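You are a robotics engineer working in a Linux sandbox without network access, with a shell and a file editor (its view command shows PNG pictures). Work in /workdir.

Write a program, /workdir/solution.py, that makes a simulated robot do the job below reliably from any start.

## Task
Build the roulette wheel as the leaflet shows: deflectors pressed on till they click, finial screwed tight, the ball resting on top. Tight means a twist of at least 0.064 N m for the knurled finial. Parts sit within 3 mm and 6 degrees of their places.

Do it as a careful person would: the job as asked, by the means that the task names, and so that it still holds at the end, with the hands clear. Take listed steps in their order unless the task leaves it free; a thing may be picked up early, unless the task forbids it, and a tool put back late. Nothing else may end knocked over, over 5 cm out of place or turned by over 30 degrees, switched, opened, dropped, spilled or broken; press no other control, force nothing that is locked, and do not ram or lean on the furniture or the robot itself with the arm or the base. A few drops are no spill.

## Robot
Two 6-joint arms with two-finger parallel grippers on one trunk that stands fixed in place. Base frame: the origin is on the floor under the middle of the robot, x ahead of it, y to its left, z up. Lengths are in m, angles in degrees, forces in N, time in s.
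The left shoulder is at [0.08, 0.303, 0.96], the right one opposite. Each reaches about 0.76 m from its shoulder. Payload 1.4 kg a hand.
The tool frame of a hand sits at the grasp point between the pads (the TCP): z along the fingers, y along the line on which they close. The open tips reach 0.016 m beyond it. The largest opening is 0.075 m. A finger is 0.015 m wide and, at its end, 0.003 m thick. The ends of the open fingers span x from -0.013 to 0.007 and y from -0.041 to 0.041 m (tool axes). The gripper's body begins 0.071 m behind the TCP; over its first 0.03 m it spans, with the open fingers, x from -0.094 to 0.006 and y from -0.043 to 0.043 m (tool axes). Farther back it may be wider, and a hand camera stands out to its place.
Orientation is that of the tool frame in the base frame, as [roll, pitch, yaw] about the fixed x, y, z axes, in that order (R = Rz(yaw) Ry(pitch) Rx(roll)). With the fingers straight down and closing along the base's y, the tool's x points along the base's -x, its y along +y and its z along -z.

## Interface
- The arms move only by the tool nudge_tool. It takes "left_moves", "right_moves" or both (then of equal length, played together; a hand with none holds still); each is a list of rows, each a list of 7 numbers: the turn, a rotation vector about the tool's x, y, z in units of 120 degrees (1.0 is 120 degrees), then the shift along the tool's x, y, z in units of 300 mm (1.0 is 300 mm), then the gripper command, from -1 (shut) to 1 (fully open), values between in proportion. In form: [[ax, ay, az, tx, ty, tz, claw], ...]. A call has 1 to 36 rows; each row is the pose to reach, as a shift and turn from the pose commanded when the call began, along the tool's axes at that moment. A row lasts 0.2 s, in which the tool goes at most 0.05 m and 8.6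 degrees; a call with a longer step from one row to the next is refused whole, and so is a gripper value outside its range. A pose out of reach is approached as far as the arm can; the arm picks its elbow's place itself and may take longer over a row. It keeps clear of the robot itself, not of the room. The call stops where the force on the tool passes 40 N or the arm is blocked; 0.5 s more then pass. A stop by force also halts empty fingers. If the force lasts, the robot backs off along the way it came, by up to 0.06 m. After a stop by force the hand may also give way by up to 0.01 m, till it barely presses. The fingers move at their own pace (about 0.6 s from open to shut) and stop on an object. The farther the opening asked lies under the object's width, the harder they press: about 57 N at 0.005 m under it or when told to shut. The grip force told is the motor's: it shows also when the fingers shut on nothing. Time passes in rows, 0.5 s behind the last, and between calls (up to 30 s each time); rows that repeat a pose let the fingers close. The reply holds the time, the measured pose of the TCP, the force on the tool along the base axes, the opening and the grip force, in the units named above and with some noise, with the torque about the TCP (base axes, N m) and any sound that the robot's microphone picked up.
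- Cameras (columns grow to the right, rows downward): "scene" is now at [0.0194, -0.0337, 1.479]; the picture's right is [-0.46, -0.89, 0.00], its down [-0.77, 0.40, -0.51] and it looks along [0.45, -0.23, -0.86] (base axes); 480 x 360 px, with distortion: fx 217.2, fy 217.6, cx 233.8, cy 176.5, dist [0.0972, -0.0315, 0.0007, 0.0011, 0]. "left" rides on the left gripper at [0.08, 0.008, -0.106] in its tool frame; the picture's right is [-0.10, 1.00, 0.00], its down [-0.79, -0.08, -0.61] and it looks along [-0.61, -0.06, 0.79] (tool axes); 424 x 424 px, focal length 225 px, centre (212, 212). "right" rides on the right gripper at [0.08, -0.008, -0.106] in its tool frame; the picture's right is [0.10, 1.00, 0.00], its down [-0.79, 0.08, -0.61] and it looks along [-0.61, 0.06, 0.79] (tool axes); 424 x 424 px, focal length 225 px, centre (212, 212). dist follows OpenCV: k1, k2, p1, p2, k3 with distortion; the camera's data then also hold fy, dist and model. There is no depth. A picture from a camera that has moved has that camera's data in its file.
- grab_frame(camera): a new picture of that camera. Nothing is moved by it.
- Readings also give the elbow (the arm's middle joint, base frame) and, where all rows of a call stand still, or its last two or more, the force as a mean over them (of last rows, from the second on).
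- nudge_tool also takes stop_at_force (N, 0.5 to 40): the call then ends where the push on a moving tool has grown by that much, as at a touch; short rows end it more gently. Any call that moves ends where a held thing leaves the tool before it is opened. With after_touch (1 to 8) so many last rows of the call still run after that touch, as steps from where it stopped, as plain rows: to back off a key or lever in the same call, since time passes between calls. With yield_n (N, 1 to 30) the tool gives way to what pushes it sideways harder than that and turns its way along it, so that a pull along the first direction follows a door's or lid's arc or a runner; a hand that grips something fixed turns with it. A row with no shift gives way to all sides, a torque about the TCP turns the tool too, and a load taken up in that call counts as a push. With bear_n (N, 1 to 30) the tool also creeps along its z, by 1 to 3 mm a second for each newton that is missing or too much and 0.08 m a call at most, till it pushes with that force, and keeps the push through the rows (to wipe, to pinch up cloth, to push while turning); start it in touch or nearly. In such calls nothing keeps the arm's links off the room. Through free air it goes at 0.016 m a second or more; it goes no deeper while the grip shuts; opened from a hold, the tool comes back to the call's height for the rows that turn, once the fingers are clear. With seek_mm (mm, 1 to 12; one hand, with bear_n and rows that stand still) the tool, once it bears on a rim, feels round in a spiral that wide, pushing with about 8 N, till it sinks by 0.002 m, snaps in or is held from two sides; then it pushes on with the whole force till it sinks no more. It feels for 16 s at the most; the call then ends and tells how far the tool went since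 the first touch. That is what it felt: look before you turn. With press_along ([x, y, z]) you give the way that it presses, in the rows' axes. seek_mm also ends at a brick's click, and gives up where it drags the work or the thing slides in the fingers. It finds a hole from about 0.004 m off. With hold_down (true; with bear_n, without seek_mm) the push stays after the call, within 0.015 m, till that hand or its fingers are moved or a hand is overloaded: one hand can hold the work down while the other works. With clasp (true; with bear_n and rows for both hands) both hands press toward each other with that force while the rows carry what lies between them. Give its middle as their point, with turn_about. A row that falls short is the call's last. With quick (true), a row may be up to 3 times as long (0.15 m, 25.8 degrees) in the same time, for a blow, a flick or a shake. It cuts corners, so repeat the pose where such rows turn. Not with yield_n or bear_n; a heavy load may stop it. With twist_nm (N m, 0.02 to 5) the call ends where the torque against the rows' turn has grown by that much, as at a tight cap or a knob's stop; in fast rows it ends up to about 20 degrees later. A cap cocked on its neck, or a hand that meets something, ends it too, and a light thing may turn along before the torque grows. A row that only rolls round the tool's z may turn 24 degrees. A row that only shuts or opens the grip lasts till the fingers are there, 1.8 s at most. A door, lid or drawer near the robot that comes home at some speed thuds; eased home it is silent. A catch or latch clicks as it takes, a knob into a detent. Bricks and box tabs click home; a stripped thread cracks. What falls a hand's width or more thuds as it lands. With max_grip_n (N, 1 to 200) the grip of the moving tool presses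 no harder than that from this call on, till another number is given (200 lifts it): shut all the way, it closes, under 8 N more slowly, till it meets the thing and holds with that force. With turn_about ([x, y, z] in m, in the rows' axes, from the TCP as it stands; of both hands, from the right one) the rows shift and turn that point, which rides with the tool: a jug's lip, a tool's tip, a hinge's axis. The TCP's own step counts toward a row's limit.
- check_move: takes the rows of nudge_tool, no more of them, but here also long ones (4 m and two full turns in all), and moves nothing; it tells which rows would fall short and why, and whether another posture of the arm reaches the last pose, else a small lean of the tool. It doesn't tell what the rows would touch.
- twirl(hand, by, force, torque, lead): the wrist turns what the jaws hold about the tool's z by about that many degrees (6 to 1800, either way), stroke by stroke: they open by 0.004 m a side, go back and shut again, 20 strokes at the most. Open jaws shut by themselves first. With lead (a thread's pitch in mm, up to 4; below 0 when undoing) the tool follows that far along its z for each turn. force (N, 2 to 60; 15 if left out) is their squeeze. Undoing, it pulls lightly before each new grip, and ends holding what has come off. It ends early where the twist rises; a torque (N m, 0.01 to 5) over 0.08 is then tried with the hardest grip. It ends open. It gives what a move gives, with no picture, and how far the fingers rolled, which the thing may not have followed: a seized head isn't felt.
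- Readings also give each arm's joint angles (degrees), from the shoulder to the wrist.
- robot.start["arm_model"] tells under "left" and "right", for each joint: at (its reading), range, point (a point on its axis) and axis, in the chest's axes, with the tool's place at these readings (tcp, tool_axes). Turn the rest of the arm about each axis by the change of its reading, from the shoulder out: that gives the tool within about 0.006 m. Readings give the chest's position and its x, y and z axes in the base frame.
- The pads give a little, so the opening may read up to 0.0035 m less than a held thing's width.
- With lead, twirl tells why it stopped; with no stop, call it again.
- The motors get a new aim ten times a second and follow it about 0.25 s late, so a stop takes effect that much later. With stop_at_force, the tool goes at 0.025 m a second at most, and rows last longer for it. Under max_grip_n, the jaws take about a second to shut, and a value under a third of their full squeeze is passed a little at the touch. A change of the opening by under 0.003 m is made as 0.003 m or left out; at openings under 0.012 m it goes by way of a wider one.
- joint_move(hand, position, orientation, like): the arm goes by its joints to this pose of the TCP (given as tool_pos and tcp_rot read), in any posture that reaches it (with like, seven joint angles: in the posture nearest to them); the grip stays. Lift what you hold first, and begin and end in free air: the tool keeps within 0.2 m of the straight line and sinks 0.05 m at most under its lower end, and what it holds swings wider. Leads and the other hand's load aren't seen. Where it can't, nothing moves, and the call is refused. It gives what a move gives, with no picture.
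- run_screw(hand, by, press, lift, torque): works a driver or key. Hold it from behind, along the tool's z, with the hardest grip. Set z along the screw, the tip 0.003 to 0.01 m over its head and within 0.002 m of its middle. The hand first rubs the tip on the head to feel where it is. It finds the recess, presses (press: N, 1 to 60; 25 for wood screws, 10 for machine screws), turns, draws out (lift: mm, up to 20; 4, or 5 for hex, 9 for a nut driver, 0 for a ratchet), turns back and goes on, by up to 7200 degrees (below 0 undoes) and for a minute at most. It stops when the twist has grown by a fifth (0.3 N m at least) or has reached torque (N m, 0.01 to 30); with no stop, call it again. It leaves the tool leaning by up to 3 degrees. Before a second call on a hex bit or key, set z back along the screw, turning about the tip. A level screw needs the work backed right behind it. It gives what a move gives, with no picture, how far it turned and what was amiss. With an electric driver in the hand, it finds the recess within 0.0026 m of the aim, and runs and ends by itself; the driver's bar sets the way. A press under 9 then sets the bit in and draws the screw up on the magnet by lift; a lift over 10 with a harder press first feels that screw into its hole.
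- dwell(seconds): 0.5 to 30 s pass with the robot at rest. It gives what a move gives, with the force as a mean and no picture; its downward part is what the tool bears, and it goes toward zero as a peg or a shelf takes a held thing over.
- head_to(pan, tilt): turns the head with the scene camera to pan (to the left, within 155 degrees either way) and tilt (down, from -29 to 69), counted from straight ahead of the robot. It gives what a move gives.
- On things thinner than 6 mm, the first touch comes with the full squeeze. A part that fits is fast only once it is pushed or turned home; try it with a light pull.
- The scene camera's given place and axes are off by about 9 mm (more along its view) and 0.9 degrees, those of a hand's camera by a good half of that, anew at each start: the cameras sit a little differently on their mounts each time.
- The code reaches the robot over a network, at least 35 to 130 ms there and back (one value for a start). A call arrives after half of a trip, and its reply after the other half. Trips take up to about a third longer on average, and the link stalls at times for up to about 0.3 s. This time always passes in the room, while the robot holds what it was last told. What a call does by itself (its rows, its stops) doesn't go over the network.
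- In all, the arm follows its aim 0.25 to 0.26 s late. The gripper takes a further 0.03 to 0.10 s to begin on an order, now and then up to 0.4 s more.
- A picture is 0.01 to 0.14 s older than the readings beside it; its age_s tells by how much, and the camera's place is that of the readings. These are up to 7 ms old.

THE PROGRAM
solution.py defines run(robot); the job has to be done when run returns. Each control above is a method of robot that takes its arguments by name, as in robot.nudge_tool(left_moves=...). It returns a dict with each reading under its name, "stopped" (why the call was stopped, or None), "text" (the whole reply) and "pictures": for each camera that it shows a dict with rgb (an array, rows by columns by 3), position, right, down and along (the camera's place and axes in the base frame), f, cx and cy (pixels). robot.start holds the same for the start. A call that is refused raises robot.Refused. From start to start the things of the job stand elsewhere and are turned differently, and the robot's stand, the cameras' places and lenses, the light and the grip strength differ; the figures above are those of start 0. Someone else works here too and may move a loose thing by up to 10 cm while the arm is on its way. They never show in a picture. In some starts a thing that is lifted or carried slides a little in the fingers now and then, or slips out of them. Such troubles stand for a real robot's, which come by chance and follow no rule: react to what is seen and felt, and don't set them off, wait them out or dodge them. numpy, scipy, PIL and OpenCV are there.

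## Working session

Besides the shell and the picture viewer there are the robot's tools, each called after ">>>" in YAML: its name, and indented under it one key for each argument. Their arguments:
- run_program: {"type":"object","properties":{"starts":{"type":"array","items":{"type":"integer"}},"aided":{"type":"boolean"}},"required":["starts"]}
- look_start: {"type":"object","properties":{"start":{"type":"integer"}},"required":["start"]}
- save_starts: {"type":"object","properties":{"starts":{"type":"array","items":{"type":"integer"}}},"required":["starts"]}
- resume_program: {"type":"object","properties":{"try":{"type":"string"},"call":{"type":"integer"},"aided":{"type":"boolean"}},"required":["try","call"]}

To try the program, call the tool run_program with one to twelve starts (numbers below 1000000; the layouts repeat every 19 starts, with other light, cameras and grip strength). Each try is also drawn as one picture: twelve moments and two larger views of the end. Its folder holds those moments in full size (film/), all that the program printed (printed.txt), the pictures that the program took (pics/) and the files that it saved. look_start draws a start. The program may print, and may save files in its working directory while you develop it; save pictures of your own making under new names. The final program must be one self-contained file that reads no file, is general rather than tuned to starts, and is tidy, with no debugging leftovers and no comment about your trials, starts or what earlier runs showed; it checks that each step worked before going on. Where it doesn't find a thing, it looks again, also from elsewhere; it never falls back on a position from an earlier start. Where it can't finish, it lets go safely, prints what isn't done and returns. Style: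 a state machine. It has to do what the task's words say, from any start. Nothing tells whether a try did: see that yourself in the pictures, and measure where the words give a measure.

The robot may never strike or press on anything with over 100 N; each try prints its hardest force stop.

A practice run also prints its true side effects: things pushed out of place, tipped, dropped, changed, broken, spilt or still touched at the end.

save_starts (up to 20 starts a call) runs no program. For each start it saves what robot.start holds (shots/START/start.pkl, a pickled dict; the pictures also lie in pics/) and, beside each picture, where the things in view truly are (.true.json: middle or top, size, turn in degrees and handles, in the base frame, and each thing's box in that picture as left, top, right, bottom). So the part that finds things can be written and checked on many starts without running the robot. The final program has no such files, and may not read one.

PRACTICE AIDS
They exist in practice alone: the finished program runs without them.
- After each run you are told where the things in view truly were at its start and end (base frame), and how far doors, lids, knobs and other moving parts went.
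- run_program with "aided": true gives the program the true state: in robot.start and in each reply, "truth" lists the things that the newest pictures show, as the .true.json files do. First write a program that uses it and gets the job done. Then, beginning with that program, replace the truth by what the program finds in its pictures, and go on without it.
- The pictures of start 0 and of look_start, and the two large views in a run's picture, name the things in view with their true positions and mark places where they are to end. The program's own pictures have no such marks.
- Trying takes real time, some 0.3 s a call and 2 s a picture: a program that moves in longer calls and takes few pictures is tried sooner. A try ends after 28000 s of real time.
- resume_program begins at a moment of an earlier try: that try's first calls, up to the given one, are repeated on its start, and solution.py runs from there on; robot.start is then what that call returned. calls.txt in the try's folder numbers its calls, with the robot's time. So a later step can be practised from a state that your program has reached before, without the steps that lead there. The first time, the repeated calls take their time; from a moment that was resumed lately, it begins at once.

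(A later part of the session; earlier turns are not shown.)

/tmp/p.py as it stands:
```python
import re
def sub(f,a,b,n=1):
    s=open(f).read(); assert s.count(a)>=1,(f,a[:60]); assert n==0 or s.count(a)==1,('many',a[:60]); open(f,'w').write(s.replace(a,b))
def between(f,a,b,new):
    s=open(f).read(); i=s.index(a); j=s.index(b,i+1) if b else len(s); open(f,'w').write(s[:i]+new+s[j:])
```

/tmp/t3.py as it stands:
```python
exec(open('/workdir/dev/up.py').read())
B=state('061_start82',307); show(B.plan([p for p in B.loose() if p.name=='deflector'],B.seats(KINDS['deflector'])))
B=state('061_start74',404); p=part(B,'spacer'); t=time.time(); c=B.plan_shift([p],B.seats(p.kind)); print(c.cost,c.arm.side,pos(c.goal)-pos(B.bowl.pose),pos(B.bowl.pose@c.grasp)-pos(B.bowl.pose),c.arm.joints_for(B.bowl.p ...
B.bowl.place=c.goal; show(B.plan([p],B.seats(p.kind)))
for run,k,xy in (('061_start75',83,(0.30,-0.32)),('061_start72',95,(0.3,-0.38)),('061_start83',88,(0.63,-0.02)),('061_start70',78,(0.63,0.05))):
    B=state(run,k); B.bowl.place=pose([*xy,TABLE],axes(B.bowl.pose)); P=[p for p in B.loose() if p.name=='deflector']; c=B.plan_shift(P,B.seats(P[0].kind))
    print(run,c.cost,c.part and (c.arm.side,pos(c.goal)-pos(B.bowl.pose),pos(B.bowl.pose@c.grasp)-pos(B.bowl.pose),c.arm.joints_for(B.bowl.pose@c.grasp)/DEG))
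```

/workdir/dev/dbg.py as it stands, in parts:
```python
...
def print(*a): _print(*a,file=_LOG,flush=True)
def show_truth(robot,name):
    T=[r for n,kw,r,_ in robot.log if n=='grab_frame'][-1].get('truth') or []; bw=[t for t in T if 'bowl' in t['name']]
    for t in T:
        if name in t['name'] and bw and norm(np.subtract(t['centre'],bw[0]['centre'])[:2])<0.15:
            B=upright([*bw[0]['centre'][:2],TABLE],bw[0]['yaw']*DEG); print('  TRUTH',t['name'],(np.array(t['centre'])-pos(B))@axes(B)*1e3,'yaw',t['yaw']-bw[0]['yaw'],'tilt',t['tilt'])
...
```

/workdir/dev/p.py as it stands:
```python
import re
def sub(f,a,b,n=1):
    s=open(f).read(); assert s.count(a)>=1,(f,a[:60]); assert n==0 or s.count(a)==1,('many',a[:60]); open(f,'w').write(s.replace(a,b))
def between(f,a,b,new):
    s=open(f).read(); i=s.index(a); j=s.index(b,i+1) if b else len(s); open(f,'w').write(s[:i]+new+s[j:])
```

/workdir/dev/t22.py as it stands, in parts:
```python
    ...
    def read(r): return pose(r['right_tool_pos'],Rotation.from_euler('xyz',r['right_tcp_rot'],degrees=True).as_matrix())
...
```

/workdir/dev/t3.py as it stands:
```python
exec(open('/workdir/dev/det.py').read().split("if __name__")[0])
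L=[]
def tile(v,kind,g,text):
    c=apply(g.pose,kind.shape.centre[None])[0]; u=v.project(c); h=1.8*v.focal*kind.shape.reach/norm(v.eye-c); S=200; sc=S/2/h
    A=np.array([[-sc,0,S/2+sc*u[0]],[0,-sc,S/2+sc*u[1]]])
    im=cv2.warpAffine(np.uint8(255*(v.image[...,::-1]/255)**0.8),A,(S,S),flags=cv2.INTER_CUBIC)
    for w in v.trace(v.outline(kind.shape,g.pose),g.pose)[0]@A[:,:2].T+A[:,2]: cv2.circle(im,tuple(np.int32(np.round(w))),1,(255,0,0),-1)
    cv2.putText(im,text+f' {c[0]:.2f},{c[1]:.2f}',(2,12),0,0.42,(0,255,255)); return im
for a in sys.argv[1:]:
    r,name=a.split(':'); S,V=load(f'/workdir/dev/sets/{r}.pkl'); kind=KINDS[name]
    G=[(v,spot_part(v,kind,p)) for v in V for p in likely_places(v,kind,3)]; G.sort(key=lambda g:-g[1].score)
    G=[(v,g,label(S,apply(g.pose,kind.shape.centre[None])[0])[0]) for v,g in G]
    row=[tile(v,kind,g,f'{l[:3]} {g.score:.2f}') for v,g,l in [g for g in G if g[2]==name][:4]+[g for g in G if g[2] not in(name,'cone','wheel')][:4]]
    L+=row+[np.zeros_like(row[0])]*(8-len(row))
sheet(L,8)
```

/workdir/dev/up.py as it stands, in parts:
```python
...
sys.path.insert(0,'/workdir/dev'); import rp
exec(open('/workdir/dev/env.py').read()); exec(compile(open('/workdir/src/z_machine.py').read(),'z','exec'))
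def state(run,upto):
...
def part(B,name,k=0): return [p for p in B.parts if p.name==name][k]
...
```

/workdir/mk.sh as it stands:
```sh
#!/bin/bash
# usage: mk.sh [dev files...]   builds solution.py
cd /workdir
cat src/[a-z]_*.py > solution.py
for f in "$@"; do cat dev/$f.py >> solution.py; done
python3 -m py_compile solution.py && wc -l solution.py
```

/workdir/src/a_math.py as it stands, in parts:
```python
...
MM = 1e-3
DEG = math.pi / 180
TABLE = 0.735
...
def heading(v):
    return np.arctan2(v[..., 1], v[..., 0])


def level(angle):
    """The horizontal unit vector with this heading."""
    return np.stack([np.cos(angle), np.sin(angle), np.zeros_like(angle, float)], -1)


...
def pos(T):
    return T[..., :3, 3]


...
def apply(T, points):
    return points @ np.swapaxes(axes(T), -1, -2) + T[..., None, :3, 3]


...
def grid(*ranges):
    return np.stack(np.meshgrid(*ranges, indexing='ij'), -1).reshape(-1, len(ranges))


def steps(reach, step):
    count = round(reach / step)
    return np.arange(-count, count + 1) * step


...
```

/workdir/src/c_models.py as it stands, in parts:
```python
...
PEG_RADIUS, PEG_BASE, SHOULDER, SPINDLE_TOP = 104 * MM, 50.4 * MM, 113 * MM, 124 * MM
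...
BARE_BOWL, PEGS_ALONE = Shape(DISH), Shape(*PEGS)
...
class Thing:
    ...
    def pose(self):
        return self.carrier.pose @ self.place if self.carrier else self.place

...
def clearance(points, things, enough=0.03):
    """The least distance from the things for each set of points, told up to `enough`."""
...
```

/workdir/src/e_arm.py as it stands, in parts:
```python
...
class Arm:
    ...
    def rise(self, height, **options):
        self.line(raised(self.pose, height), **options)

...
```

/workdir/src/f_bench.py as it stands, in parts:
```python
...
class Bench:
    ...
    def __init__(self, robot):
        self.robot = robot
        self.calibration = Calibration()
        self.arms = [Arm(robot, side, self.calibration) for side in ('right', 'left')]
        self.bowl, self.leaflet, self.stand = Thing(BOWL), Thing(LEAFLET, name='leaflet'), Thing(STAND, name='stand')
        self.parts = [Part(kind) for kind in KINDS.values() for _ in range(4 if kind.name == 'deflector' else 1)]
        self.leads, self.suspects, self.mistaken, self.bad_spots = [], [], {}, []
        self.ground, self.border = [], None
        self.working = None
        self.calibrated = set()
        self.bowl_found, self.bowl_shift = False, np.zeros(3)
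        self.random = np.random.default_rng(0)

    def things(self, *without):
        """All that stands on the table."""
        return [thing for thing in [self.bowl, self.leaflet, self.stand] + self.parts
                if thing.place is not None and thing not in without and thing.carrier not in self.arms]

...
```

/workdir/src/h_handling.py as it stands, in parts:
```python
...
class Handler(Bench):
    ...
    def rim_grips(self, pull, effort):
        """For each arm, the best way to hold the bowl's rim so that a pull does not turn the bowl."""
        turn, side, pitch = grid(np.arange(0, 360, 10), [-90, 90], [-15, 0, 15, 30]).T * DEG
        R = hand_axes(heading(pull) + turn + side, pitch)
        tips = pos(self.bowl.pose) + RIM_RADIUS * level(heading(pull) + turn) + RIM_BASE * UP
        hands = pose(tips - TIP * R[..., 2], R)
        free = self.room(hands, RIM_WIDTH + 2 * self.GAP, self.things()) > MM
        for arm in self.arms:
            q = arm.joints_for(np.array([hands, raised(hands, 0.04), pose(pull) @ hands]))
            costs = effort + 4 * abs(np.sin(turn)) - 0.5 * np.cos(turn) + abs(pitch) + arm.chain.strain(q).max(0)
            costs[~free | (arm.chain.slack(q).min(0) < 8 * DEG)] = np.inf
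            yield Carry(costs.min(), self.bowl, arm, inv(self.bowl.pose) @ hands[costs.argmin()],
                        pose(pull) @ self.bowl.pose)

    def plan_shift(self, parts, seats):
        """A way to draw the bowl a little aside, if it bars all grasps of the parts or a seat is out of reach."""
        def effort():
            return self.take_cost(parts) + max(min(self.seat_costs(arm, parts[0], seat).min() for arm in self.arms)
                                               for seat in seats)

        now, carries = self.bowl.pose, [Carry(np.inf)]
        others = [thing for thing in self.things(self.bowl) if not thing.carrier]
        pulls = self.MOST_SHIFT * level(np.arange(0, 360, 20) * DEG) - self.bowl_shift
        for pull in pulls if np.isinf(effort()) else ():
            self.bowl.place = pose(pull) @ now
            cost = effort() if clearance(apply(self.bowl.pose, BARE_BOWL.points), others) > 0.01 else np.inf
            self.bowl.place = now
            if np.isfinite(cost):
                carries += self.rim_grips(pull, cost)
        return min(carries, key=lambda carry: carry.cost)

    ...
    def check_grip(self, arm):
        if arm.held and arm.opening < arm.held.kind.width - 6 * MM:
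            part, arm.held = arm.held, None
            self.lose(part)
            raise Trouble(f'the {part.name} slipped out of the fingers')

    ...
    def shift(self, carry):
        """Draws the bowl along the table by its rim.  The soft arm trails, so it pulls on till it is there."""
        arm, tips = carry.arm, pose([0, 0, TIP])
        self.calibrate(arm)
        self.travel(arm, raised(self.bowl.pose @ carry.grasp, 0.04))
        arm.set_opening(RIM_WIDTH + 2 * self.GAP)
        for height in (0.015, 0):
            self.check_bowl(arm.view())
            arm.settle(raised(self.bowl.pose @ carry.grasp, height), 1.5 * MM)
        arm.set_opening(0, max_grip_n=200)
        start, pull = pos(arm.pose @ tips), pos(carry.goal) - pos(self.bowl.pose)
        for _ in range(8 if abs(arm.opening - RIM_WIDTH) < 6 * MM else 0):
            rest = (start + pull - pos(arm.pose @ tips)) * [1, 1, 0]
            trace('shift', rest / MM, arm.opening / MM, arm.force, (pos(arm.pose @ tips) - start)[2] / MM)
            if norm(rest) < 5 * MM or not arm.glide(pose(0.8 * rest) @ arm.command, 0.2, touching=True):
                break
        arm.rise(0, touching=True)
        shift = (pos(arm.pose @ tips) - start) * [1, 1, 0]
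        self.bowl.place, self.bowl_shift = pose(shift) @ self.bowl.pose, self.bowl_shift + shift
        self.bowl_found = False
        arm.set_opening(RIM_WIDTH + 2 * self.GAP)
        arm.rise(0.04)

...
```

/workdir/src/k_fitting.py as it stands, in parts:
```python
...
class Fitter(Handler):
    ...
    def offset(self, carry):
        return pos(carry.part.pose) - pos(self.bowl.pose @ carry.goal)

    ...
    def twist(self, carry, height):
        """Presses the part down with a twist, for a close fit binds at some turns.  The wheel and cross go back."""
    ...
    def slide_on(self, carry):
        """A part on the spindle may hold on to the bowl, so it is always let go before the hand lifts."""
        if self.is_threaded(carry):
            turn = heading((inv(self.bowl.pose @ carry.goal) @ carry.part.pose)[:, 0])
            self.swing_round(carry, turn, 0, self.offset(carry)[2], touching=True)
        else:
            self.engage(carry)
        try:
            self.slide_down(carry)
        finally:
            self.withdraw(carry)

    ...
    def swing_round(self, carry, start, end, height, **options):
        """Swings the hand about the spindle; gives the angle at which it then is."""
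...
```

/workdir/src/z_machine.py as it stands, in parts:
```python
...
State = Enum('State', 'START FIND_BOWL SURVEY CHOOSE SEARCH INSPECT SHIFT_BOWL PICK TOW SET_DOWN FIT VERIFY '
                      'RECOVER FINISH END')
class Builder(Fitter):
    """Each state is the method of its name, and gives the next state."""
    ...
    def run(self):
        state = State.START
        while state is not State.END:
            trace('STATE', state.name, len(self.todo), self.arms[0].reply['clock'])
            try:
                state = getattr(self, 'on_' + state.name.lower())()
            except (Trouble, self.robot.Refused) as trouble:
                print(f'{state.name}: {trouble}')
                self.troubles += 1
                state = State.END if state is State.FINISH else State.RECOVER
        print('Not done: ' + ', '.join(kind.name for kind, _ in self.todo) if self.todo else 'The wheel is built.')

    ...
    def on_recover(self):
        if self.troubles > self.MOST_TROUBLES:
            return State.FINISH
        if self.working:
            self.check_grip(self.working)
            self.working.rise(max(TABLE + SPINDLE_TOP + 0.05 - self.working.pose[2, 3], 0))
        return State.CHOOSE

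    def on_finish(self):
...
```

```bash
cd /workdir; cat > /tmp/e.py <<'E'
exec(open('dev/p.py').read())
K='src/k_fitting.py'
sub(K,'''            self.swing_round(carry, turn, 0, self.offset(carry)[2], touching=True)
''','''            self.swing_round(carry, turn, 0, self.offset(carry)[2], touching=True)
            if carry.part.kind.copies == 36:
                self.twist(carry, self.offset(carry)[2] - 4 * MM)
''')
E
python3 /tmp/e.py; cat > dev/only_shift.py <<'E'

_WAYS=[180,90,0]
def _choose(self):
    if not self.bowl_found: return State.FIND_BOWL
    if self.border is None: return State.SURVEY
    show_truth(self.robot,'zzz'); print('BOWL',pos(self.bowl.pose),heading(self.bowl.pose[:,0])/DEG,self.bowl_shift/MM,[(t['centre'],t['yaw'],t['tilt']) for t in [r for n,kw,r,_ in self.robot.log if n=='grab_frame'][-1].get('truth') or [] if 'bowl' in t['name']])
    while _WAYS:
        way=_WAYS.pop(0); others=[t for t in self.things(self.bowl) if not t.carrier]
        for d in (0,20,-20,40,-40):
            pull=self.MOST_SHIFT*level(np.array((way+d)*DEG))-self.bowl_shift
            if clearance(apply(pose(pull)@self.bowl.pose,BARE_BOWL.points),others)>0.01:
                self.carry=min(self.rim_grips(pull,0),key=lambda c:c.cost); print('SHIFT',pull/MM,self.carry.cost)
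                if np.isfinite(self.carry.cost): return State.SHIFT_BOWL
    return State.FINISH
Builder.on_choose=_choose
E
./mk.sh dbg only_shift
```

```text
2487 solution.py
```

>>> run_program:
  starts: [17,7]
  aided: true

```text
start 17: the program ran to its end; ended at 287 s after 132 calls; force stops 0; side effects: none; picture: runs/062_start17/film.png
truly, at the start (base frame, m): roulette bowl middle [0.475, -0.33, 0.797], turned -90.0 degrees; ball bearing middle [0.348, -0.518, 0.74], turned -33.0 degrees; numbered wheel middle [0.588, -0.67, 0.752], turned -43.0 degrees; wooden cone middle [0.581, -0.073, 0.758], turned -162.0 degrees; brass turret middle [0.38, -0.074, 0.747], turned -2.0 degrees; cross handle middle [0.554, -0.106, 0.741], turned -104.0 degrees; red collar middle [0.554, 0.029, 0.738], turned 55.0 degrees; roulette ball middle [0.421, -0.549, 0.753], turned -83.0 degrees; knurled finial middle [0.408, 0.003, 0.747], turned -118.0 degrees; diamond deflector middle [0.481, 0.035, 0.74], turned 83.0 degrees; diamond deflector middle [0.656, -0.066, 0.74], turned 4.0 degrees; diamond deflector middle [0.542, 0.112, 0.74], turned -130.0 degrees; diamond deflector middle [0.475, -0.056, 0.74], turned -163.0 degrees; ball stand middle [0.421, -0.549, 0.741], turned -83.0 degrees; price card middle [0.628, 0.675, 0.96], turned -62.0 degrees
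truly, at the end (base frame, m): roulette bowl middle [0.497, -0.306, 0.797], turned -86.0 degrees; ball bearing middle [0.348, -0.518, 0.74], turned -33.0 degrees; numbered wheel middle [0.588, -0.67, 0.752], turned -43.0 degrees; wooden cone middle [0.581, -0.073, 0.758], turned -162.0 degrees; brass turret middle [0.38, -0.074, 0.747], turned -2.0 degrees; cross handle middle [0.554, -0.106, 0.741], turned -104.0 degrees; red collar middle [0.554, 0.029, 0.738], turned 55.0 degrees; roulette ball middle [0.421, -0.549, 0.753], turned -83.0 degrees; knurled finial middle [0.408, 0.003, 0.747], turned -118.0 degrees; diamond deflector middle [0.481, 0.035, 0.74], turned 83.0 degrees; diamond deflector middle [0.656, -0.066, 0.74], turned 4.0 degrees; diamond deflector middle [0.542, 0.112, 0.74], turned -130.0 degrees; diamond deflector middle [0.475, -0.056, 0.74], turned -163.0 degrees; ball stand middle [0.421, -0.549, 0.741], turned -83.0 degrees
left ['deflector', 'deflector', 'deflector', 'deflector', 'spacer', 'bearing', 'wheel', 'cone', 'turret', 'cross', 'collar', 'finial', 'ball'] cpu 48

start 7: the program ran to its end; ended at 531 s after 208 calls; force stops 0; side effects: none; picture: runs/062_start7/film.png
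truly, at the start (base frame, m): roulette bowl middle [0.554, 0.01, 0.797], turned -48.0 degrees; white spacer middle [0.586, -0.202, 0.741], turned 129.0 degrees; ball bearing middle [0.623, -0.265, 0.74], turned -68.0 degrees; numbered wheel middle [0.762, -0.201, 0.752], turned 44.0 degrees; wooden cone middle [0.345, 0.119, 0.749], turned -50.0 degrees; brass turret middle [0.316, 0.285, 0.747], turned 176.0 degrees; cross handle middle [0.422, 0.381, 0.74], turned -166.0 degrees; red collar middle [0.436, 0.214, 0.738], turned -38.0 degrees; knurled finial middle [0.377, 0.226, 0.747], turned -60.0 degrees; diamond deflector middle [0.464, 0.265, 0.74], turned 52.0 degrees; diamond deflector middle [0.407, 0.263, 0.74], turned 94.0 degrees; diamond deflector middle [0.482, 0.193, 0.74], turned 155.0 degrees; diamond deflector middle [0.439, 0.153, 0.74], turned 161.0 degrees
truly, at the end (base frame, m): roulette bowl middle [0.525, -0.03, 0.797], turned -41.0 degrees; white spacer middle [0.586, -0.202, 0.741], turned 129.0 degrees; ball bearing middle [0.623, -0.265, 0.74], turned -68.0 degrees; numbered wheel middle [0.762, -0.201, 0.752], turned 44.0 degrees; wooden cone middle [0.345, 0.119, 0.749], turned -50.0 degrees; brass turret middle [0.315, 0.348, 0.747], turned 165.0 degrees; cross handle middle [0.422, 0.381, 0.74], turned -166.0 degrees; roulette ball middle [0.633, -0.166, 0.753], turned -45.0 degrees; knurled finial middle [0.377, 0.226, 0.747], turned -60.0 degrees
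left ['deflector', 'deflector', 'deflector', 'deflector', 'spacer', 'bearing', 'wheel', 'cone', 'turret', 'cross', 'collar', 'finial', 'ball'] cpu 71
```

```bash
cd /workdir; for s in 17 7; do grep -E "BOWL|SHIFT|^shift|: " runs/062_start$s/log.txt | grep -v STATE | sed -E 's/ +/ /g; s/\[ /[/g' | cut -c1-140; echo; done
```

```text
BOWL [0.47 -0.33 0.73] -89.84380599522764 [0. 0. 0.] [([0.475, -0.33, 0.797], -90.0, 0)]
SHIFT [-38. 0. 0.] -0.5
shift [-38.01 0.04 -0. ] 15.90 [-0.5 -0.1 1.9] 0.00 #73
shift [-34.7 0.14 -0. ] 15.60 [5.7 -0.6 0.6] 1.04 #74
shift [-12.99 -1.15 -0. ] 15.60 [4.5 -1.1 1. ] 1.98 #75
shift [-2.02 -1.5 -0. ] 15.60 [6.6 -0.7 -0.1] 2.22 #76
BOWL [0.43 -0.33 0.73] -88.91776924724707 [-33.35 2.15 0. ] [([0.442, -0.326, 0.797], -89.0, 0)]
SHIFT [33.35 35.85 0. ] -0.2382006122008506
shift [33.32 36.13 0. ] 14.40 [-1.8 1.1 0.1] 0.00 #93
shift [33.13 33.49 -0. ] 14.40 [-6.5 -4.5 2. ] 0.08 #94
shift [12.67 16.47 -0. ] 14.70 [-11.3 -7.1 1.4] 0.05 #95
shift [2.7 10.31 -0. ] 14.70 [-6.7 -7.1 2.2] 3.84 #96
shift [3.12 6.62 -0. ] 14.40 [-6.5 -8. 0.5] 1.01 #97
shift [1.71 5.03 -0. ] 14.40 [-4.2 -7.3 0.2] 1.88 #98
shift [0.13 1.26 -0. ] 14.40 [0.1 -5.9 2.8] 1.85 #99
BOWL [0.46 -0.3 0.73] -87.89043744510658 [-2.19 34.9 0. ] [([0.47, -0.298, 0.797], -88.0, 0)]
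SHIFT [31.3 -10.47 0. ] 0.5000000000000004
shift [30.91 -9.79 -0. ] 15.60 [0.1 0.4 0. ] 0.00 #119
shift [29.82 -6.07 -0. ] 15.60 [-6.1 1.7 0. ] 0.75 #120
shift [27.84 -2.22 -0. ] 15.90 [-7.8 3.3 1.4] 0.82 #121
shift [13.62 0.88 -0. ] 15.60 [-10.3 2.5 1.6] 1.71 #122
shift [3.05 1.57 -0. ] 15.30 [-7.9 1.1 1. ] 2.15 #123
BOWL [0.49 -0.31 0.73] -86.16414411417364 [22.8 23.19 0. ] [([0.497, -0.306, 0.797], -86.0, 0)]
Not done: deflector, deflector, deflector, deflector, spacer, bearing, wheel, cone, turret, cross, collar, finial, ball

BOWL [0.55 0.01 0.74] -47.97274403413137 [0. 0. 0.] [([0.554, 0.01, 0.797], -48.0, 0)]
SHIFT [-38. 0. 0.] -0.31649927386315513
shift [-38.09 0.08 -0. ] 14.70 [-1.4 2.4 -0.7] 0.00 #156
shift [-33.93 1.37 -0. ] 14.30 [5.2 -0.4 0.4] 0.62 #157
shift [-18.92 5.48 -0. ] 14.30 [9.3 -1.8 -0.7] 0.98 #158
shift [-5.08 4.78 -0. ] 14.30 [7.3 -0.8 -0.2] 1.19 #159
shift [0.82 3.22 -0. ] 14.30 [9.2 -4.3 -0.5] 1.95 #160
BOWL [0.52 0.01 0.73] -46.46334795258058 [-37.1 -5.01 0. ] [([0.518, 0.011, 0.797], -46.0, 0)]
SHIFT [50.09 40.72 0. ] 0.5000000000000004
shift [49.76 41.11 -0. ] 14.70 [0.5 -0.4 1.7] 0.00 #177
shift [48.44 39.26 -0. ] 15.00 [-8.2 -7.7 3.8] 0.83 #178
 STOPPED stopped in row 9 (right hand): the held thing left the tool; the commanded pose call 179
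BOWL [0.53 0.01 0.74] -46.03800889163487 [31.18 54.06 0. ] [([0.526, 0.017, 0.797], -46.0, 0)]
SHIFT [6.82 -54.06 0. ] -0.23795661133147855
shift [6.97 -53.67 0. ] 16.10 [-0.7 -1.2 1.2] 0.00 #196
shift [3.07 -47.49 -0. ] 15.70 [1. 5.7 0.4] 0.35 #197
shift [-1.87 -21.7 -0. ] 15.70 [0.1 8.3 -0.2] 0.54 #198
shift [-1.82 -3.82 -0. ] 15.70 [1.3 7.4 -0.2] 0.83 #199
BOWL [0.53 -0.03 0.74] -41.59919060348619 [40.29 5.37 0. ] [([0.525, -0.03, 0.797], -41.0, 0)]
Not done: deflector, deflector, deflector, deflector, spacer, bearing, wheel, cone, turret, cross, collar, finial, ball
```

```bash
cd /workdir; cat > /tmp/e.py <<'E'
exec(open('dev/p.py').read())
H='src/h_handling.py'
sub(H,'''the best way to hold the bowl's rim so that a pull does not turn the bowl."""
        turn, side, pitch = grid(np.arange(0, 360, 10),''','''the best way to hold the bowl by the part of its rim that goes ahead."""
        turn, side, pitch = grid(steps(40, 10),''')
sub(H,'''effort + 4 * abs(np.sin(turn)) - 0.5 * np.cos(turn) + abs(pitch)''','''effort + 4 * abs(turn) + abs(pitch)''')
sub(H,'''        pulls = self.MOST_SHIFT * level(np.arange(0, 360, 20) * DEG) - self.bowl_shift
        for pull in pulls if np.isinf(effort()) else ():
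''','''        pulls = self.MOST_SHIFT * level(np.arange(0, 360, 20) * DEG) + [*self.bowl_places, pos(now)][0] - pos(now)
        for pull in pulls * [1, 1, 0] if np.isinf(effort()) else ():
''')
sub(H,'''        start, pull = pos(arm.pose @ tips), pos(carry.goal) - pos(self.bowl.pose)
''','''        start, pull = pos(arm.pose @ tips), pos(carry.goal) - pos(self.bowl.pose)
        self.bowl_places.append(pos(self.bowl.pose))
''')
sub(H,'''        shift = (pos(arm.pose @ tips) - start) * [1, 1, 0]
        self.bowl.place, self.bowl_shift = pose(shift) @ self.bowl.pose, self.bowl_shift + shift
        self.bowl_found = False
''','''        self.bowl.place, self.bowl_found = pose((pos(arm.pose @ tips) - start) * [1, 1, 0]) @ self.bowl.pose, False
''')
sub('src/f_bench.py','''        self.bowl_found, self.bowl_shift = False, np.zeros(3)
''','''        self.bowl_found, self.bowl_places = False, []    # where it stood before it was drawn aside
''')
E
python3 /tmp/e.py; ./mk.sh dbg; OMP_NUM_THREADS=1 python3 /tmp/t3.py; cat src/d_vision.py
```

```text
2471 solution.py
carry deflector 12.29 left -35 table (array([0.26, 0.22, 0.73]), 0)
2.0820901325333323 right [-0.04  0.    0.  ] [-0.13  0.    0.07] [ 10.    29.45 109.18  39.32  -0.04 -78.  ] 1.5120530128479004
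carry spacer 3.18 right 29 seat (array([0.  , 0.  , 0.01]), 0)
061_start75 2.2456184767259333 ('right', array([0.04, 0.  , 0.  ]), array([0.13, 0.  , 0.07]), array([-10.11,  32.81, 103.01,  41.55,   1.13,  80.42]))
061_start72 2.030322494739509 ('right', array([0.04, 0.  , 0.  ]), array([0.13, 0.  , 0.07]), array([-18.3 ,  34.72,  99.18,  39.63,   0.73,  69.22]))
061_start83 6.584995998350315 ('right', array([-0.04,  0.  ,  0.  ]), array([-0.13, -0.02,  0.07]), array([ 26.2 ,  59.23,  55.39,  63.53,   0.36, 104.18]))
061_start70 7.631772057787116 ('left', array([-0.04,  0.01,  0.  ]), array([-0.12,  0.04,  0.07]), array([-18.92,  57.75,  58.8 ,  62.98,  -1.67, -91.42]))


# -------------------------------------------------------------------------------------- vision

def sample(image, pixels):
    """Bilinear values of an image at an array of (column, row) positions."""
    flat = pixels.reshape(-1, 2).astype(np.float32)
    padded = np.vstack([flat, np.zeros((-len(flat) % 1024 + 1024, 2), np.float32)]).reshape(-1, 1024, 2)
    values = cv2.remap(image, padded, None, cv2.INTER_LINEAR, borderMode=cv2.BORDER_REPLICATE)
    values = values.reshape(padded.size // 2, -1)
    return values[:len(flat)].reshape(*pixels.shape[:-1], values.shape[1])


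def balanced(rgb):
    """A picture without its colour cast, which shows in what is nearly grey."""
    logs = np.log(rgb[::4, ::4].reshape(-1, 3) + 10.0)
    tints = logs - logs.mean(1, keepdims=True)
    greys = tints[(norm(tints) < 0.2) & (logs.mean(1) > 3)]
    return np.float32(rgb * np.exp(-np.median(greys, 0)) if len(greys) else rgb)


class View:
    """A picture with the pose of its pinhole camera."""

    def __init__(self, rgb, camera, focal, centre):
        self.image = balanced(rgb)
        self.camera, self.focal, self.centre = camera, focal, np.asarray(centre, float)
        self.open = np.zeros(rgb.shape[:2], np.uint8)
        self.open[3:-3, 3:-3] = 1
        self.fields = {}
        self.grain = 1.5 * np.median(np.abs(cv2.Laplacian(self.image, cv2.CV_32F))) / 4.5

    @property
    def eye(self):
        return pos(self.camera)

    def project(self, points):
        local = (points - self.eye) @ axes(self.camera)
        return local[..., :2] / np.maximum(local[..., 2:], 1e-3) * self.focal + self.centre

    def cover(self, points, margin=2):
        """Leaves out the part of the picture that the convex hull of these points takes up."""
        hull = cv2.convexHull(np.int32(np.clip(self.project(points), -9999, 9999).round()))
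        cv2.fillConvexPoly(self.open, hull, 0)
        cv2.polylines(self.open, [hull], True, 0, 2 * margin + 1)

    def cover_shape(self, shape, T, margin=3):
        for solid, place in shape.solids:
            points = apply(T @ place, solid.points)
            points = points[(points - self.eye) @ self.camera[:3, 2] > 0.02]
            if len(points):
                self.cover(points, margin)
        self.fields = {}

    def shows(self, pixels):
        return sample(self.open, pixels)[..., 0] > 0

    def in_sight(self, points, others):
        seen = self.shows(self.project(points))
        for other in others:
            seen[seen] = ~other.hides(points[seen], self.eye)
        return seen

    def takes_in(self, places, within=0.46):
        """Which places of the table it sees from near and steeply enough to tell small things."""
        near = norm(places - self.eye) < min(within, 2 * (self.eye[2] - TABLE))
        return near & (abs(self.project(places) - self.centre).max(-1) < self.centre.max())

    def field(self, blur):
        """The direction of the edge at each pixel, as its doubled angle, whatever the contrast."""
        if blur not in self.fields:
            gx, gy = (cv2.Sobel(self.image, cv2.CV_32F, *d, scale=0.125) for d in ((1, 0), (0, 1)))
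            xx, yy, xy = dot(gx, gx), dot(gy, gy), dot(gx, gy)
            energy = cv2.GaussianBlur(xx + yy, (0, 0), 1.5) + 2 + 4 * self.grain ** 2
            angles = np.dstack([xx - yy, 2 * xy]) * (self.open / energy)[..., None]
            self.fields[blur] = cv2.GaussianBlur(angles.astype(np.float32), (0, 0), blur)
        return self.fields[blur]

    def outline(self, shape, T, others=(), every=2.5, whole=False):
        """The edges that the shape shows at this pose, in its own frame, `every` pixels apart."""
        eye = (self.eye - pos(T)) @ axes(T)
        edges = shape.edges(eye, every * norm(eye - shape.centre) / self.focal)
        return edges if whole else edges[self.in_sight(apply(T, edges[:, :3]), others)]

    def trace(self, edges, T):
        """Pixels and normals of the edges; a normal points to the brighter side, where known."""
        pixels = self.project(apply(T, edges[:, :3]))
        along = unit(self.project(apply(T, edges[:, :3] + 1e-4 * edges[:, 3:6])) - pixels)
        return pixels, along[..., ::-1] * [1, -1] * np.where(edges[:, 6:] < 0, -1, 1)

    def agreement(self, pixels, normals, blur):
        """From -1 to 1: how well the picture's edges run along the given ones."""
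        f, (x, y) = sample(self.field(blur), pixels), np.moveaxis(normals, -1, 0)
        return f[..., 0] * (x * x - y * y) + f[..., 1] * 2 * x * y

    def score(self, edges, T, blur=0.7):
        return self.agreement(*self.trace(edges, T), blur).sum(-1) / max(len(edges), 1)

    def score_shifts(self, edges, T, shifts, blur):
        normals = self.trace(edges, T)[1]
        pixels = self.project(apply(T, edges[:, :3]) + shifts[:, None])
        return self.agreement(pixels, normals, blur).sum(-1) / max(len(edges), 1)

    def edge_offsets(self, pixels, normals, sided, reach):
        """How far along each normal the likeliest edge lies, and its strength."""
        span = np.arange(-reach - 1.5, reach + 1.51, 0.25)
        line = pixels[:, None] + span[:, None] * normals[:, None]
        across = normals[:, None, ::-1] * [1, -1]
        profile = sum(sample(self.image, line + k * across) for k in (-1, 0, 1)) / 3
        change, span = profile[:, 6:] - profile[:, :-6], span[3:-3]
        strength = np.where(sided[:, None] & (change.sum(-1) < 0), 0, norm(change))
        peak = np.zeros(strength.shape, bool)
        peak[:, 2:-2] = (strength[:, 2:-2] >= strength[:, 1:-3]) & (strength[:, 2:-2] > strength[:, 3:-1])
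        best = np.argmax(peak * np.sqrt(strength) * np.exp(-0.5 * (span / (0.8 * reach)) ** 2), 1)
        rows, found = np.arange(len(best)), best > 0
        a, b, c = (strength[rows, np.maximum(best, 2) + k] for k in (-2, 0, 2))
        return span[best] + 0.5 * np.clip(0.5 * (a - c) / np.minimum(a - 2 * b + c, -1e-6), -1, 1), b * found

    def equations(self, edges, T, reach):
        """Linear equations for the step that lays the edges on the picture's."""
        pixels, normals = self.trace(edges, T)
        offsets, strength = self.edge_offsets(pixels, normals, edges[:, 6] != 0, reach)
        points = apply(T, edges[:, :3])
        depth = (points - self.eye) @ self.camera[:3, 2]
        slope = np.column_stack([self.focal * normals, -dot(normals, pixels - self.centre)])
        slope = (slope / depth[:, None]) @ axes(self.camera).T
        weights = strength ** 2 / (strength ** 2 + (4 + 4 * self.grain) ** 2)
        return np.hstack([slope, np.cross(points - pos(T), slope)]), offsets, weights


@dataclass
class Fit:
    pose: np.ndarray
    covariance: np.ndarray
    score: float
    count: int


def fit(sights, start, prior, covariance, reaches, others=(), noise=0.5):
    """Refines a pose on the edges in (view, shape) pairs, from a prior pose and its covariance."""
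    T, known = start, np.linalg.inv(covariance)
    total = known
    for reach in reaches:
        outlines = [(view, view.outline(shape, T, others)) for view, shape in sights]
        if sum(len(edges) for _, edges in outlines) < 8:
            return Fit(start, covariance, 0.0, 0)
        J, offsets, weights = map(np.concatenate, zip(*[view.equations(edges, T, reach)
                                                        for view, edges in outlines if len(edges)]))
        step = np.zeros(6)
        for scale in np.linspace(1, 0.3, 4) * reach:
            w = weights / (1 + ((offsets - J @ step) / scale) ** 2) / noise ** 2
            total = known + (J.T * w) @ J
            step = np.linalg.solve(total, J.T @ (w * offsets) + known @ gap(prior, T))
        T = moved(T, step)
    score = sum(view.score(edges, T) * len(edges) for view, edges in outlines) / len(J)
    return Fit(T, np.linalg.inv(total), float(score), len(J))


def search(view, shape, prior, covariance, others=(), count=1200):
    """The pose that fits best within the prior's spread: draws, keeps the best and draws round them."""
    size = view.focal * shape.reach / norm(view.eye - pos(prior))
    edges = view.outline(shape, prior, others, every=np.clip(size / 15, 2, 9))
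    if len(edges) < 8:
        return Fit(prior, covariance, 0.0, 0)
    sizes, directions = np.linalg.eigh(covariance)
    root = (directions * np.sqrt(np.maximum(sizes, 0))).T
    draws = np.random.default_rng(0).normal(size=(count, 6))
    blur = float(np.clip(view.focal * math.sqrt(np.trace(covariance[:2, :2])) / norm(view.eye - pos(prior)) / 5, 1, 3))
    kept = np.zeros((1, 6))
    for scale in (1.6, 0.5, 0.2, 0.08):
        tried = np.resize(kept, draws.shape) + scale * draws
        scores = view.score(edges, moved(prior, tried @ root), round(max(1, blur * min(2 * scale, 1))))
        kept = tried[np.argsort(0.004 * dot(tried, tried) - scores)[:count // 40]]
    return fit([(view, shape)], moved(prior, kept[0] @ root), prior, covariance, (2.5, 1.5, 1.5), others)


def misreading(eye, thing, distrust=1):
    """The covariance of what a picture gets wrong about a thing, above all a small one's distance."""
    ray = thing.centre - eye
    blur = 0.3 * norm(ray) / 225
    covariance = variances(spread(blur, blur / thing.shape.reach))
    covariance[:3, :3] += np.outer(ray, ray) * (distrust * blur / thing.shape.reach) ** 2
    return covariance


def variances(*sigmas):
    return np.diag(np.hstack(sigmas) ** 2)


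def standing(shift, turn, rise=0.0):
    """The covariance of a pose that rests flat."""
    return variances([shift, shift, rise + 0.2 * MM, 0.1 * DEG, 0.1 * DEG, turn])


def camera_of(picture):
    R = np.column_stack([picture['right'], picture['down'], picture['along']])
    return pose(picture['position'], Rotation.from_matrix(R).as_matrix())


def head_view(picture):
    f, centre = picture['f'], np.array([picture['cx'], picture['cy']]) - 0.5
    lens = np.array([[f, 0, centre[0]], [0, picture.get('fy', f), centre[1]], [0, 0, 1]])
    square = np.array([[f, 0, centre[0]], [0, f, centre[1]], [0, 0, 1]])
    rgb = cv2.undistort(picture['rgb'], lens, np.asarray(picture.get('dist', np.zeros(5))), None, square)
    return View(rgb, camera_of(picture), f, centre)


def fit_mount(nominal, views):
    """The camera's pose on the hand, from the fingers' edges in its views."""
    sights = []
    for view in views:
        lines = np.vstack(sides(FINGER_LINES, view.opening) + [PALM_LINE[None]])
        sights.append((View(view.image, np.eye(4), view.focal, view.centre), Shape(Wire(apply(inv(nominal), lines)))))
    shifts = grid(steps(9 * MM, MM), steps(9 * MM, MM), steps(24 * MM, 1.5 * MM))
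    scores = sum(view.score_shifts(view.outline(shape, np.eye(4), every=7), np.eye(4), shifts, 1.5)
                 for view, shape in sights[:3])
    found = fit(sights, pose(shifts[scores.argmax()]), np.eye(4), variances(spread(8 * MM, 0.4 * DEG)),
                (3, 2, 1.5, 1.5))
    return nominal @ inv(found.pose), found.score


def spot_bowl(view):
    """The bowl in a picture from afar: a ring of light wood, dark within and without."""
    places = grid(np.arange(0.1, 1.0, 0.008), np.arange(-1.0, 1.0, 0.008), [TABLE])
    places = places[view.shows(view.project(places))]
    wood = (orange(view.image) * view.open).astype(np.float32)

    def share(radius, height):
        ring = radius * level(np.arange(24) * math.pi / 12) + height * UP
        return sample(wood, view.project(places[:, None] + ring)).mean((1, 2))

    scores = share(0.106, 0.052) - (share(0.06, 0.045) + share(0.155, 0.06)) / 2
    T = pose(places[scores.argmax()])
    found = fit([(view, BOWL)], T, T, variances([0.03, 0.03, 2 * MM], [0.01] * 3), (3, 2, 1.5))
    return pos(found.pose), scores.max()


def spot_leaflet(view, bowl):
    """The leaflet behind the bowl: a bright leaning rectangle that faces it."""
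    light = np.log(view.image.min(-1) + 20).astype(np.float32)
    u, v = grid(np.linspace(-1, 1, 9), np.linspace(-1, 1, 7)).T
    rim = np.maximum(abs(u), abs(v)) == 1

    def face(grow):
        up = 0.5 + v[rim] * (0.5 + grow / 0.306)
        return np.column_stack([u[rim] * (0.21 + grow), 0.153 * up - 0.0965, 0.265 * up])

    def contrast(T, width):
        inner, outer = (sample(light, view.project(apply(T, face(g))))[..., 0] for g in (-width, width))
        return np.clip(inner - outer, -0.3, 0.8).mean(-1)

    yaw, aside, back = grid(heading(bowl) - math.pi / 2 + steps(100, 4) * DEG,
                            steps(0.21, 0.015), np.arange(0.24, 0.44, 0.015)).T
    T = upright(bowl + aside[:, None] * level(yaw) + back[:, None] * level(yaw + math.pi / 2), yaw)
    best = T[contrast(T, 0.016).argmax()]
    for size, width in ((0.005, 0.009), (0.002, 0.005)):
        x, y, yaw = grid(steps(4, 1), steps(4, 1), steps(4, 1)).T * size
        T = moved(best, np.column_stack([x, y, 0 * x, 0 * x, 0 * x, 4 * yaw]))
        scores = contrast(T, width)
        best = T[scores.argmax()]
    return best, scores.max()


def overlap(view, kind, T):
    """How well a kind's colour fills its outline at this pose, and nothing else near it."""
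    shape, eye = kind.shape, (view.eye - pos(T)) @ axes(T)
    screen = shape.reach * grid(steps(1.4, 0.1), steps(1.4, 0.1), [-1])
    screen = shape.centre + screen @ swing_onto(UP, eye - shape.centre).T
    screen = screen[view.shows(view.project(apply(T, screen)))]
    inside, paint = shape.hides(screen, eye), kind.paint(sample(view.image, view.project(apply(T, screen))))
    if inside.all() or not inside.any():
        return 0.0
    painted = paint > (np.median(paint[inside]) + np.median(paint[~inside])) / 2
    return (inside & painted).sum() / (inside | painted).sum()


def judged(view, kind, found):
    """Bare metal is known by its edges alone, so these must fit better where it is than beside it.

    The brass parts have much the same edges, but differ in their outlines.
    """
    if kind.paint is brass and found.count:
        found.score += 2 * (overlap(view, kind, found.pose) - 0.75)
    if kind.paint is jagged and found.count:
        beside = 0.012 * level(np.arange(48) * 7.5 * DEG)
        found.score -= max(view.score_shifts(view.outline(kind.shape, found.pose), found.pose, beside, 0.7).max(), 0)
    return found


def likely_places(view, kind, count):
    """Places on the table that have more of a kind's colour than their surroundings."""
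    paint, ring = np.float32(kind.paint(view.image)), level(np.arange(20) * math.pi / 10)
    places = grid(view.eye[0] + steps(0.36, 3 * MM), view.eye[1] + steps(0.36, 3 * MM), [TABLE])
    places = places[view.takes_in(places)]

    def mean(radius):
        pixels = view.project(places[:, None] + radius * ring + kind.ring[1] * UP)
        shown = view.shows(pixels)
        return (sample(paint, pixels)[..., 0] * shown).sum(1) / np.maximum(shown.sum(1), 1), shown.mean(1)

    (inner, inner_shown), (outer, outer_shown) = mean(kind.ring[0]), mean(kind.radius + 8 * MM)
    contrast = (inner - outer) * (inner_shown > 0.55) * (outer_shown > 0.25)
    for _ in range(count):
        if contrast.max(initial=0) > 0.4:
            place = places[contrast.argmax()]
            contrast[norm(places - place) < np.clip(kind.radius, 0.02, 0.04)] = 0
            yield place


def spot_part(view, kind, place):
    """The best fit of a kind of part near a place, however it rests there."""
    span = np.clip(0.6 * kind.shape.reach, 7 * MM, 15 * MM)
    shifts = grid(steps(span, 1.2 * MM), steps(span, 1.2 * MM), [0])
    every = np.clip(view.focal * kind.shape.reach / norm(view.eye - place) / 8, 2, 9)

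    def coarse(T):
        scores = view.score_shifts(view.outline(kind.shape, T, every=every, whole=True), T, shifts, 1.0)
        return scores.max(), pose(pos(T) + shifts[scores.argmax()], axes(T))

    def fine(T, lean):
        found = fit([(view, kind.shape)], T, T, variances([4 * MM, 4 * MM, 3 * MM, lean, lean, 10 * DEG]),
                    (2.5, 1.5, 1.5))
        found.score *= min(1, found.count / (0.7 * len(view.outline(kind.shape, found.pose, whole=True))))
        return judged(view, kind, found)

    def best(flat):
        starts = sorted(map(coarse, kind.rests(place, flat)), key=lambda start: -start[0])
        return max((fine(T, (1 if flat else 8) * DEG) for _, T in starts[:2]), key=lambda found: found.score)

    flat = best(True)
    leaning = best(False) if kind.leans else flat
    return leaning if leaning.score > flat.score + 0.1 and tilt_of(leaning.pose) > 4 * DEG else flat


def pockets(view, T, paint):
    """Angles round a wheel at this pose, and how much of a colour its pockets show there; NaN where hidden."""
    angles = np.arange(360) * DEG
    pixels = view.project(apply(T, np.multiply.outer([0.056, 0.061, 0.066], level(angles)) + 10 * MM * UP))
    return angles, np.where(view.shows(pixels), paint(sample(view.image, pixels)), np.nan).mean(0)


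def green_pocket(view, T):
    """Where the green pocket lies on a wheel at this pose; None if it does not show."""
    angles, share = np.nan_to_num(pockets(view, T, green))
    near = abs(wrap(angles - angles[:, None])) < 8 * DEG
    sums = near @ share
    return heading((share * near[sums.argmax()]) @ level(angles)) if sums.max() > 4 else None


def wheel_turn(view, T):
    """How far a wheel is turned from this pose.  Without the green pocket, the red ones tell a small turn."""
    turn = green_pocket(view, T) or 0.0
    angles, share = pockets(view, T @ upright((0, 0, 0), turn), red)
    shown = np.isfinite(share)
    if shown.sum() < 40:
        return turn
    return turn + np.angle((share[shown] - share[shown].mean()) @ np.exp(18.5j * angles[shown])) / 18.5
```

```bash
cd /workdir; cat dev/t_slips.py; OMP_NUM_THREADS=1 timeout 500 python3 dev/t_slips.py 2>&1 | cut -c1-200 | tail -30
```

```text
import glob,pickle,numpy as np,os,re
for d in sorted(glob.glob('/workdir/runs/0[3-9]*')):
    if not os.path.exists(d+'/log.txt') or 'left the tool' not in open(d+'/log.txt').read(): continue
    try: s,log,_=pickle.load(open(d+'/log.pkl','rb'))
    except Exception as e: continue
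    grip=None
    for i,(n,kw,r,_) in enumerate(log):
        if n!='nudge_tool' or 'refused' in r: continue
        side='left' if 'left_moves' in kw else 'right'
        if 'max_grip_n' in kw: grip=(i,r['clock'],np.array(r[side+'_tool_pos']),r[side+'_gripper_width'])
        if r.get('stopped') and 'left the tool' in r['stopped'] and grip:
            p=np.array(r[side+'_tool_pos']); print(os.path.basename(d),i+1,'calls since grip',i-grip[0],'t %.1f'%(r['clock']-grip[1]),'moved',np.round((p-grip[2])*1e3),'w',grip[3],r['stopped'][:22],len(kw[side+'_moves']))
036_start0 80 calls since grip 1 t 2.0 moved [-2. -1. 38.] w 0.0116 stopped in row 7 (righ 7
037_start15 394 calls since grip 142 t 165.9 moved [-277. -336.  150.] w 0.0114 stopped in row 10 (rig 12
044_start44 640 calls since grip 2 t 3.5 moved [  0.   0. 103.] w 0.0347 stopped in row 5 (left 5
044_start45 565 calls since grip 1 t 1.7 moved [ 1. -0. 35.] w 0.0199 stopped in row 7 (righ 7
044_start45 769 calls since grip 1 t 2.3 moved [ 1.  1. 38.] w 0.0231 stopped in row 7 (righ 7
044_start45 937 calls since grip 3 t 3.7 moved [  5. -62.  51.] w 0.0217 stopped in row 5 (righ 5
044_start45 969 calls since grip 3 t 4.4 moved [43. 12. 59.] w 0.0217 stopped in row 5 (righ 5
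046_start38 477 calls since grip 1 t 1.6 moved [ 1. -1. 38.] w 0.0346 stopped in row 6 (righ 7
046_start42 483 calls since grip 3 t 6.8 moved [-120. -170.  139.] w 0.0209 stopped in row 12 (rig 21
046_start48 259 calls since grip 1 t 2.0 moved [-1. -1. 41.] w 0.0114 stopped in row 7 (righ 7
046_start48 420 calls since grip 3 t 4.4 moved [ 60. 114. 114.] w 0.0285 stopped in row 5 (righ 11
047_start54 325 calls since grip 1 t 1.6 moved [ 1.  1. 37.] w 0.0232 stopped in row 6 (righ 7
047_start54 351 calls since grip 2 t 3.7 moved [-24.  23. 104.] w 0.022 stopped in row 5 (righ 5
047_start63 280 calls since grip 2 t 3.4 moved [ 0. -0. 68.] w 0.0207 stopped in row 1 (righ 1
047_start63 281 calls since grip 3 t 4.0 moved [-0.  0. 69.] w 0.0207 stopped in row 1 (righ 11
047_start63 759 calls since grip 1 t 1.8 moved [ 1. -0. 39.] w 0.0266 stopped in row 7 (left 7
058_start9 131 calls since grip 2 t 1.7 moved [-10.   7.  -3.] w 0.0237 stopped in row 5 (righ 5
061_start83 821 calls since grip 1 t 1.8 moved [ 2. -1. 38.] w 0.021 stopped in row 7 (left 7
062_start7 179 calls since grip 2 t 4.8 moved [70. 58. -3.] w 0.0147 stopped in row 9 (righ 10
```

```bash
cd /workdir; cat > /tmp/e.py <<'E'
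exec(open('dev/p.py').read())
Z='src/z_machine.py'
sub(Z,'''            except (Trouble, self.robot.Refused) as trouble:
                print(f'{state.name}: {trouble}')
                self.troubles += 1
                state = State.END if state is State.FINISH else State.RECOVER
''','''            except (Trouble, self.robot.Refused, ValueError) as trouble:
                print(f'{state.name}: {trouble}')
                self.troubles += 1
                state = State.RECOVER if self.troubles < 2 * self.MOST_TROUBLES else State.END
''')
sub(Z,'''        if self.troubles > self.MOST_TROUBLES:
            return State.FINISH
        if self.working:
            self.check_grip(self.working)
            self.working.rise(max(TABLE + SPINDLE_TOP + 0.05 - self.working.pose[2, 3], 0))
        return State.CHOOSE
''','''        if self.working:
            self.check_grip(self.working)
            self.working.rise(max(TABLE + SPINDLE_TOP + 0.05 - self.working.pose[2, 3], 0))
        return State.FINISH if self.troubles > self.MOST_TROUBLES else State.CHOOSE
''')
E
python3 /tmp/e.py; ./mk.sh dbg; python3 dev/names.py
```

```text
2469 solution.py
```

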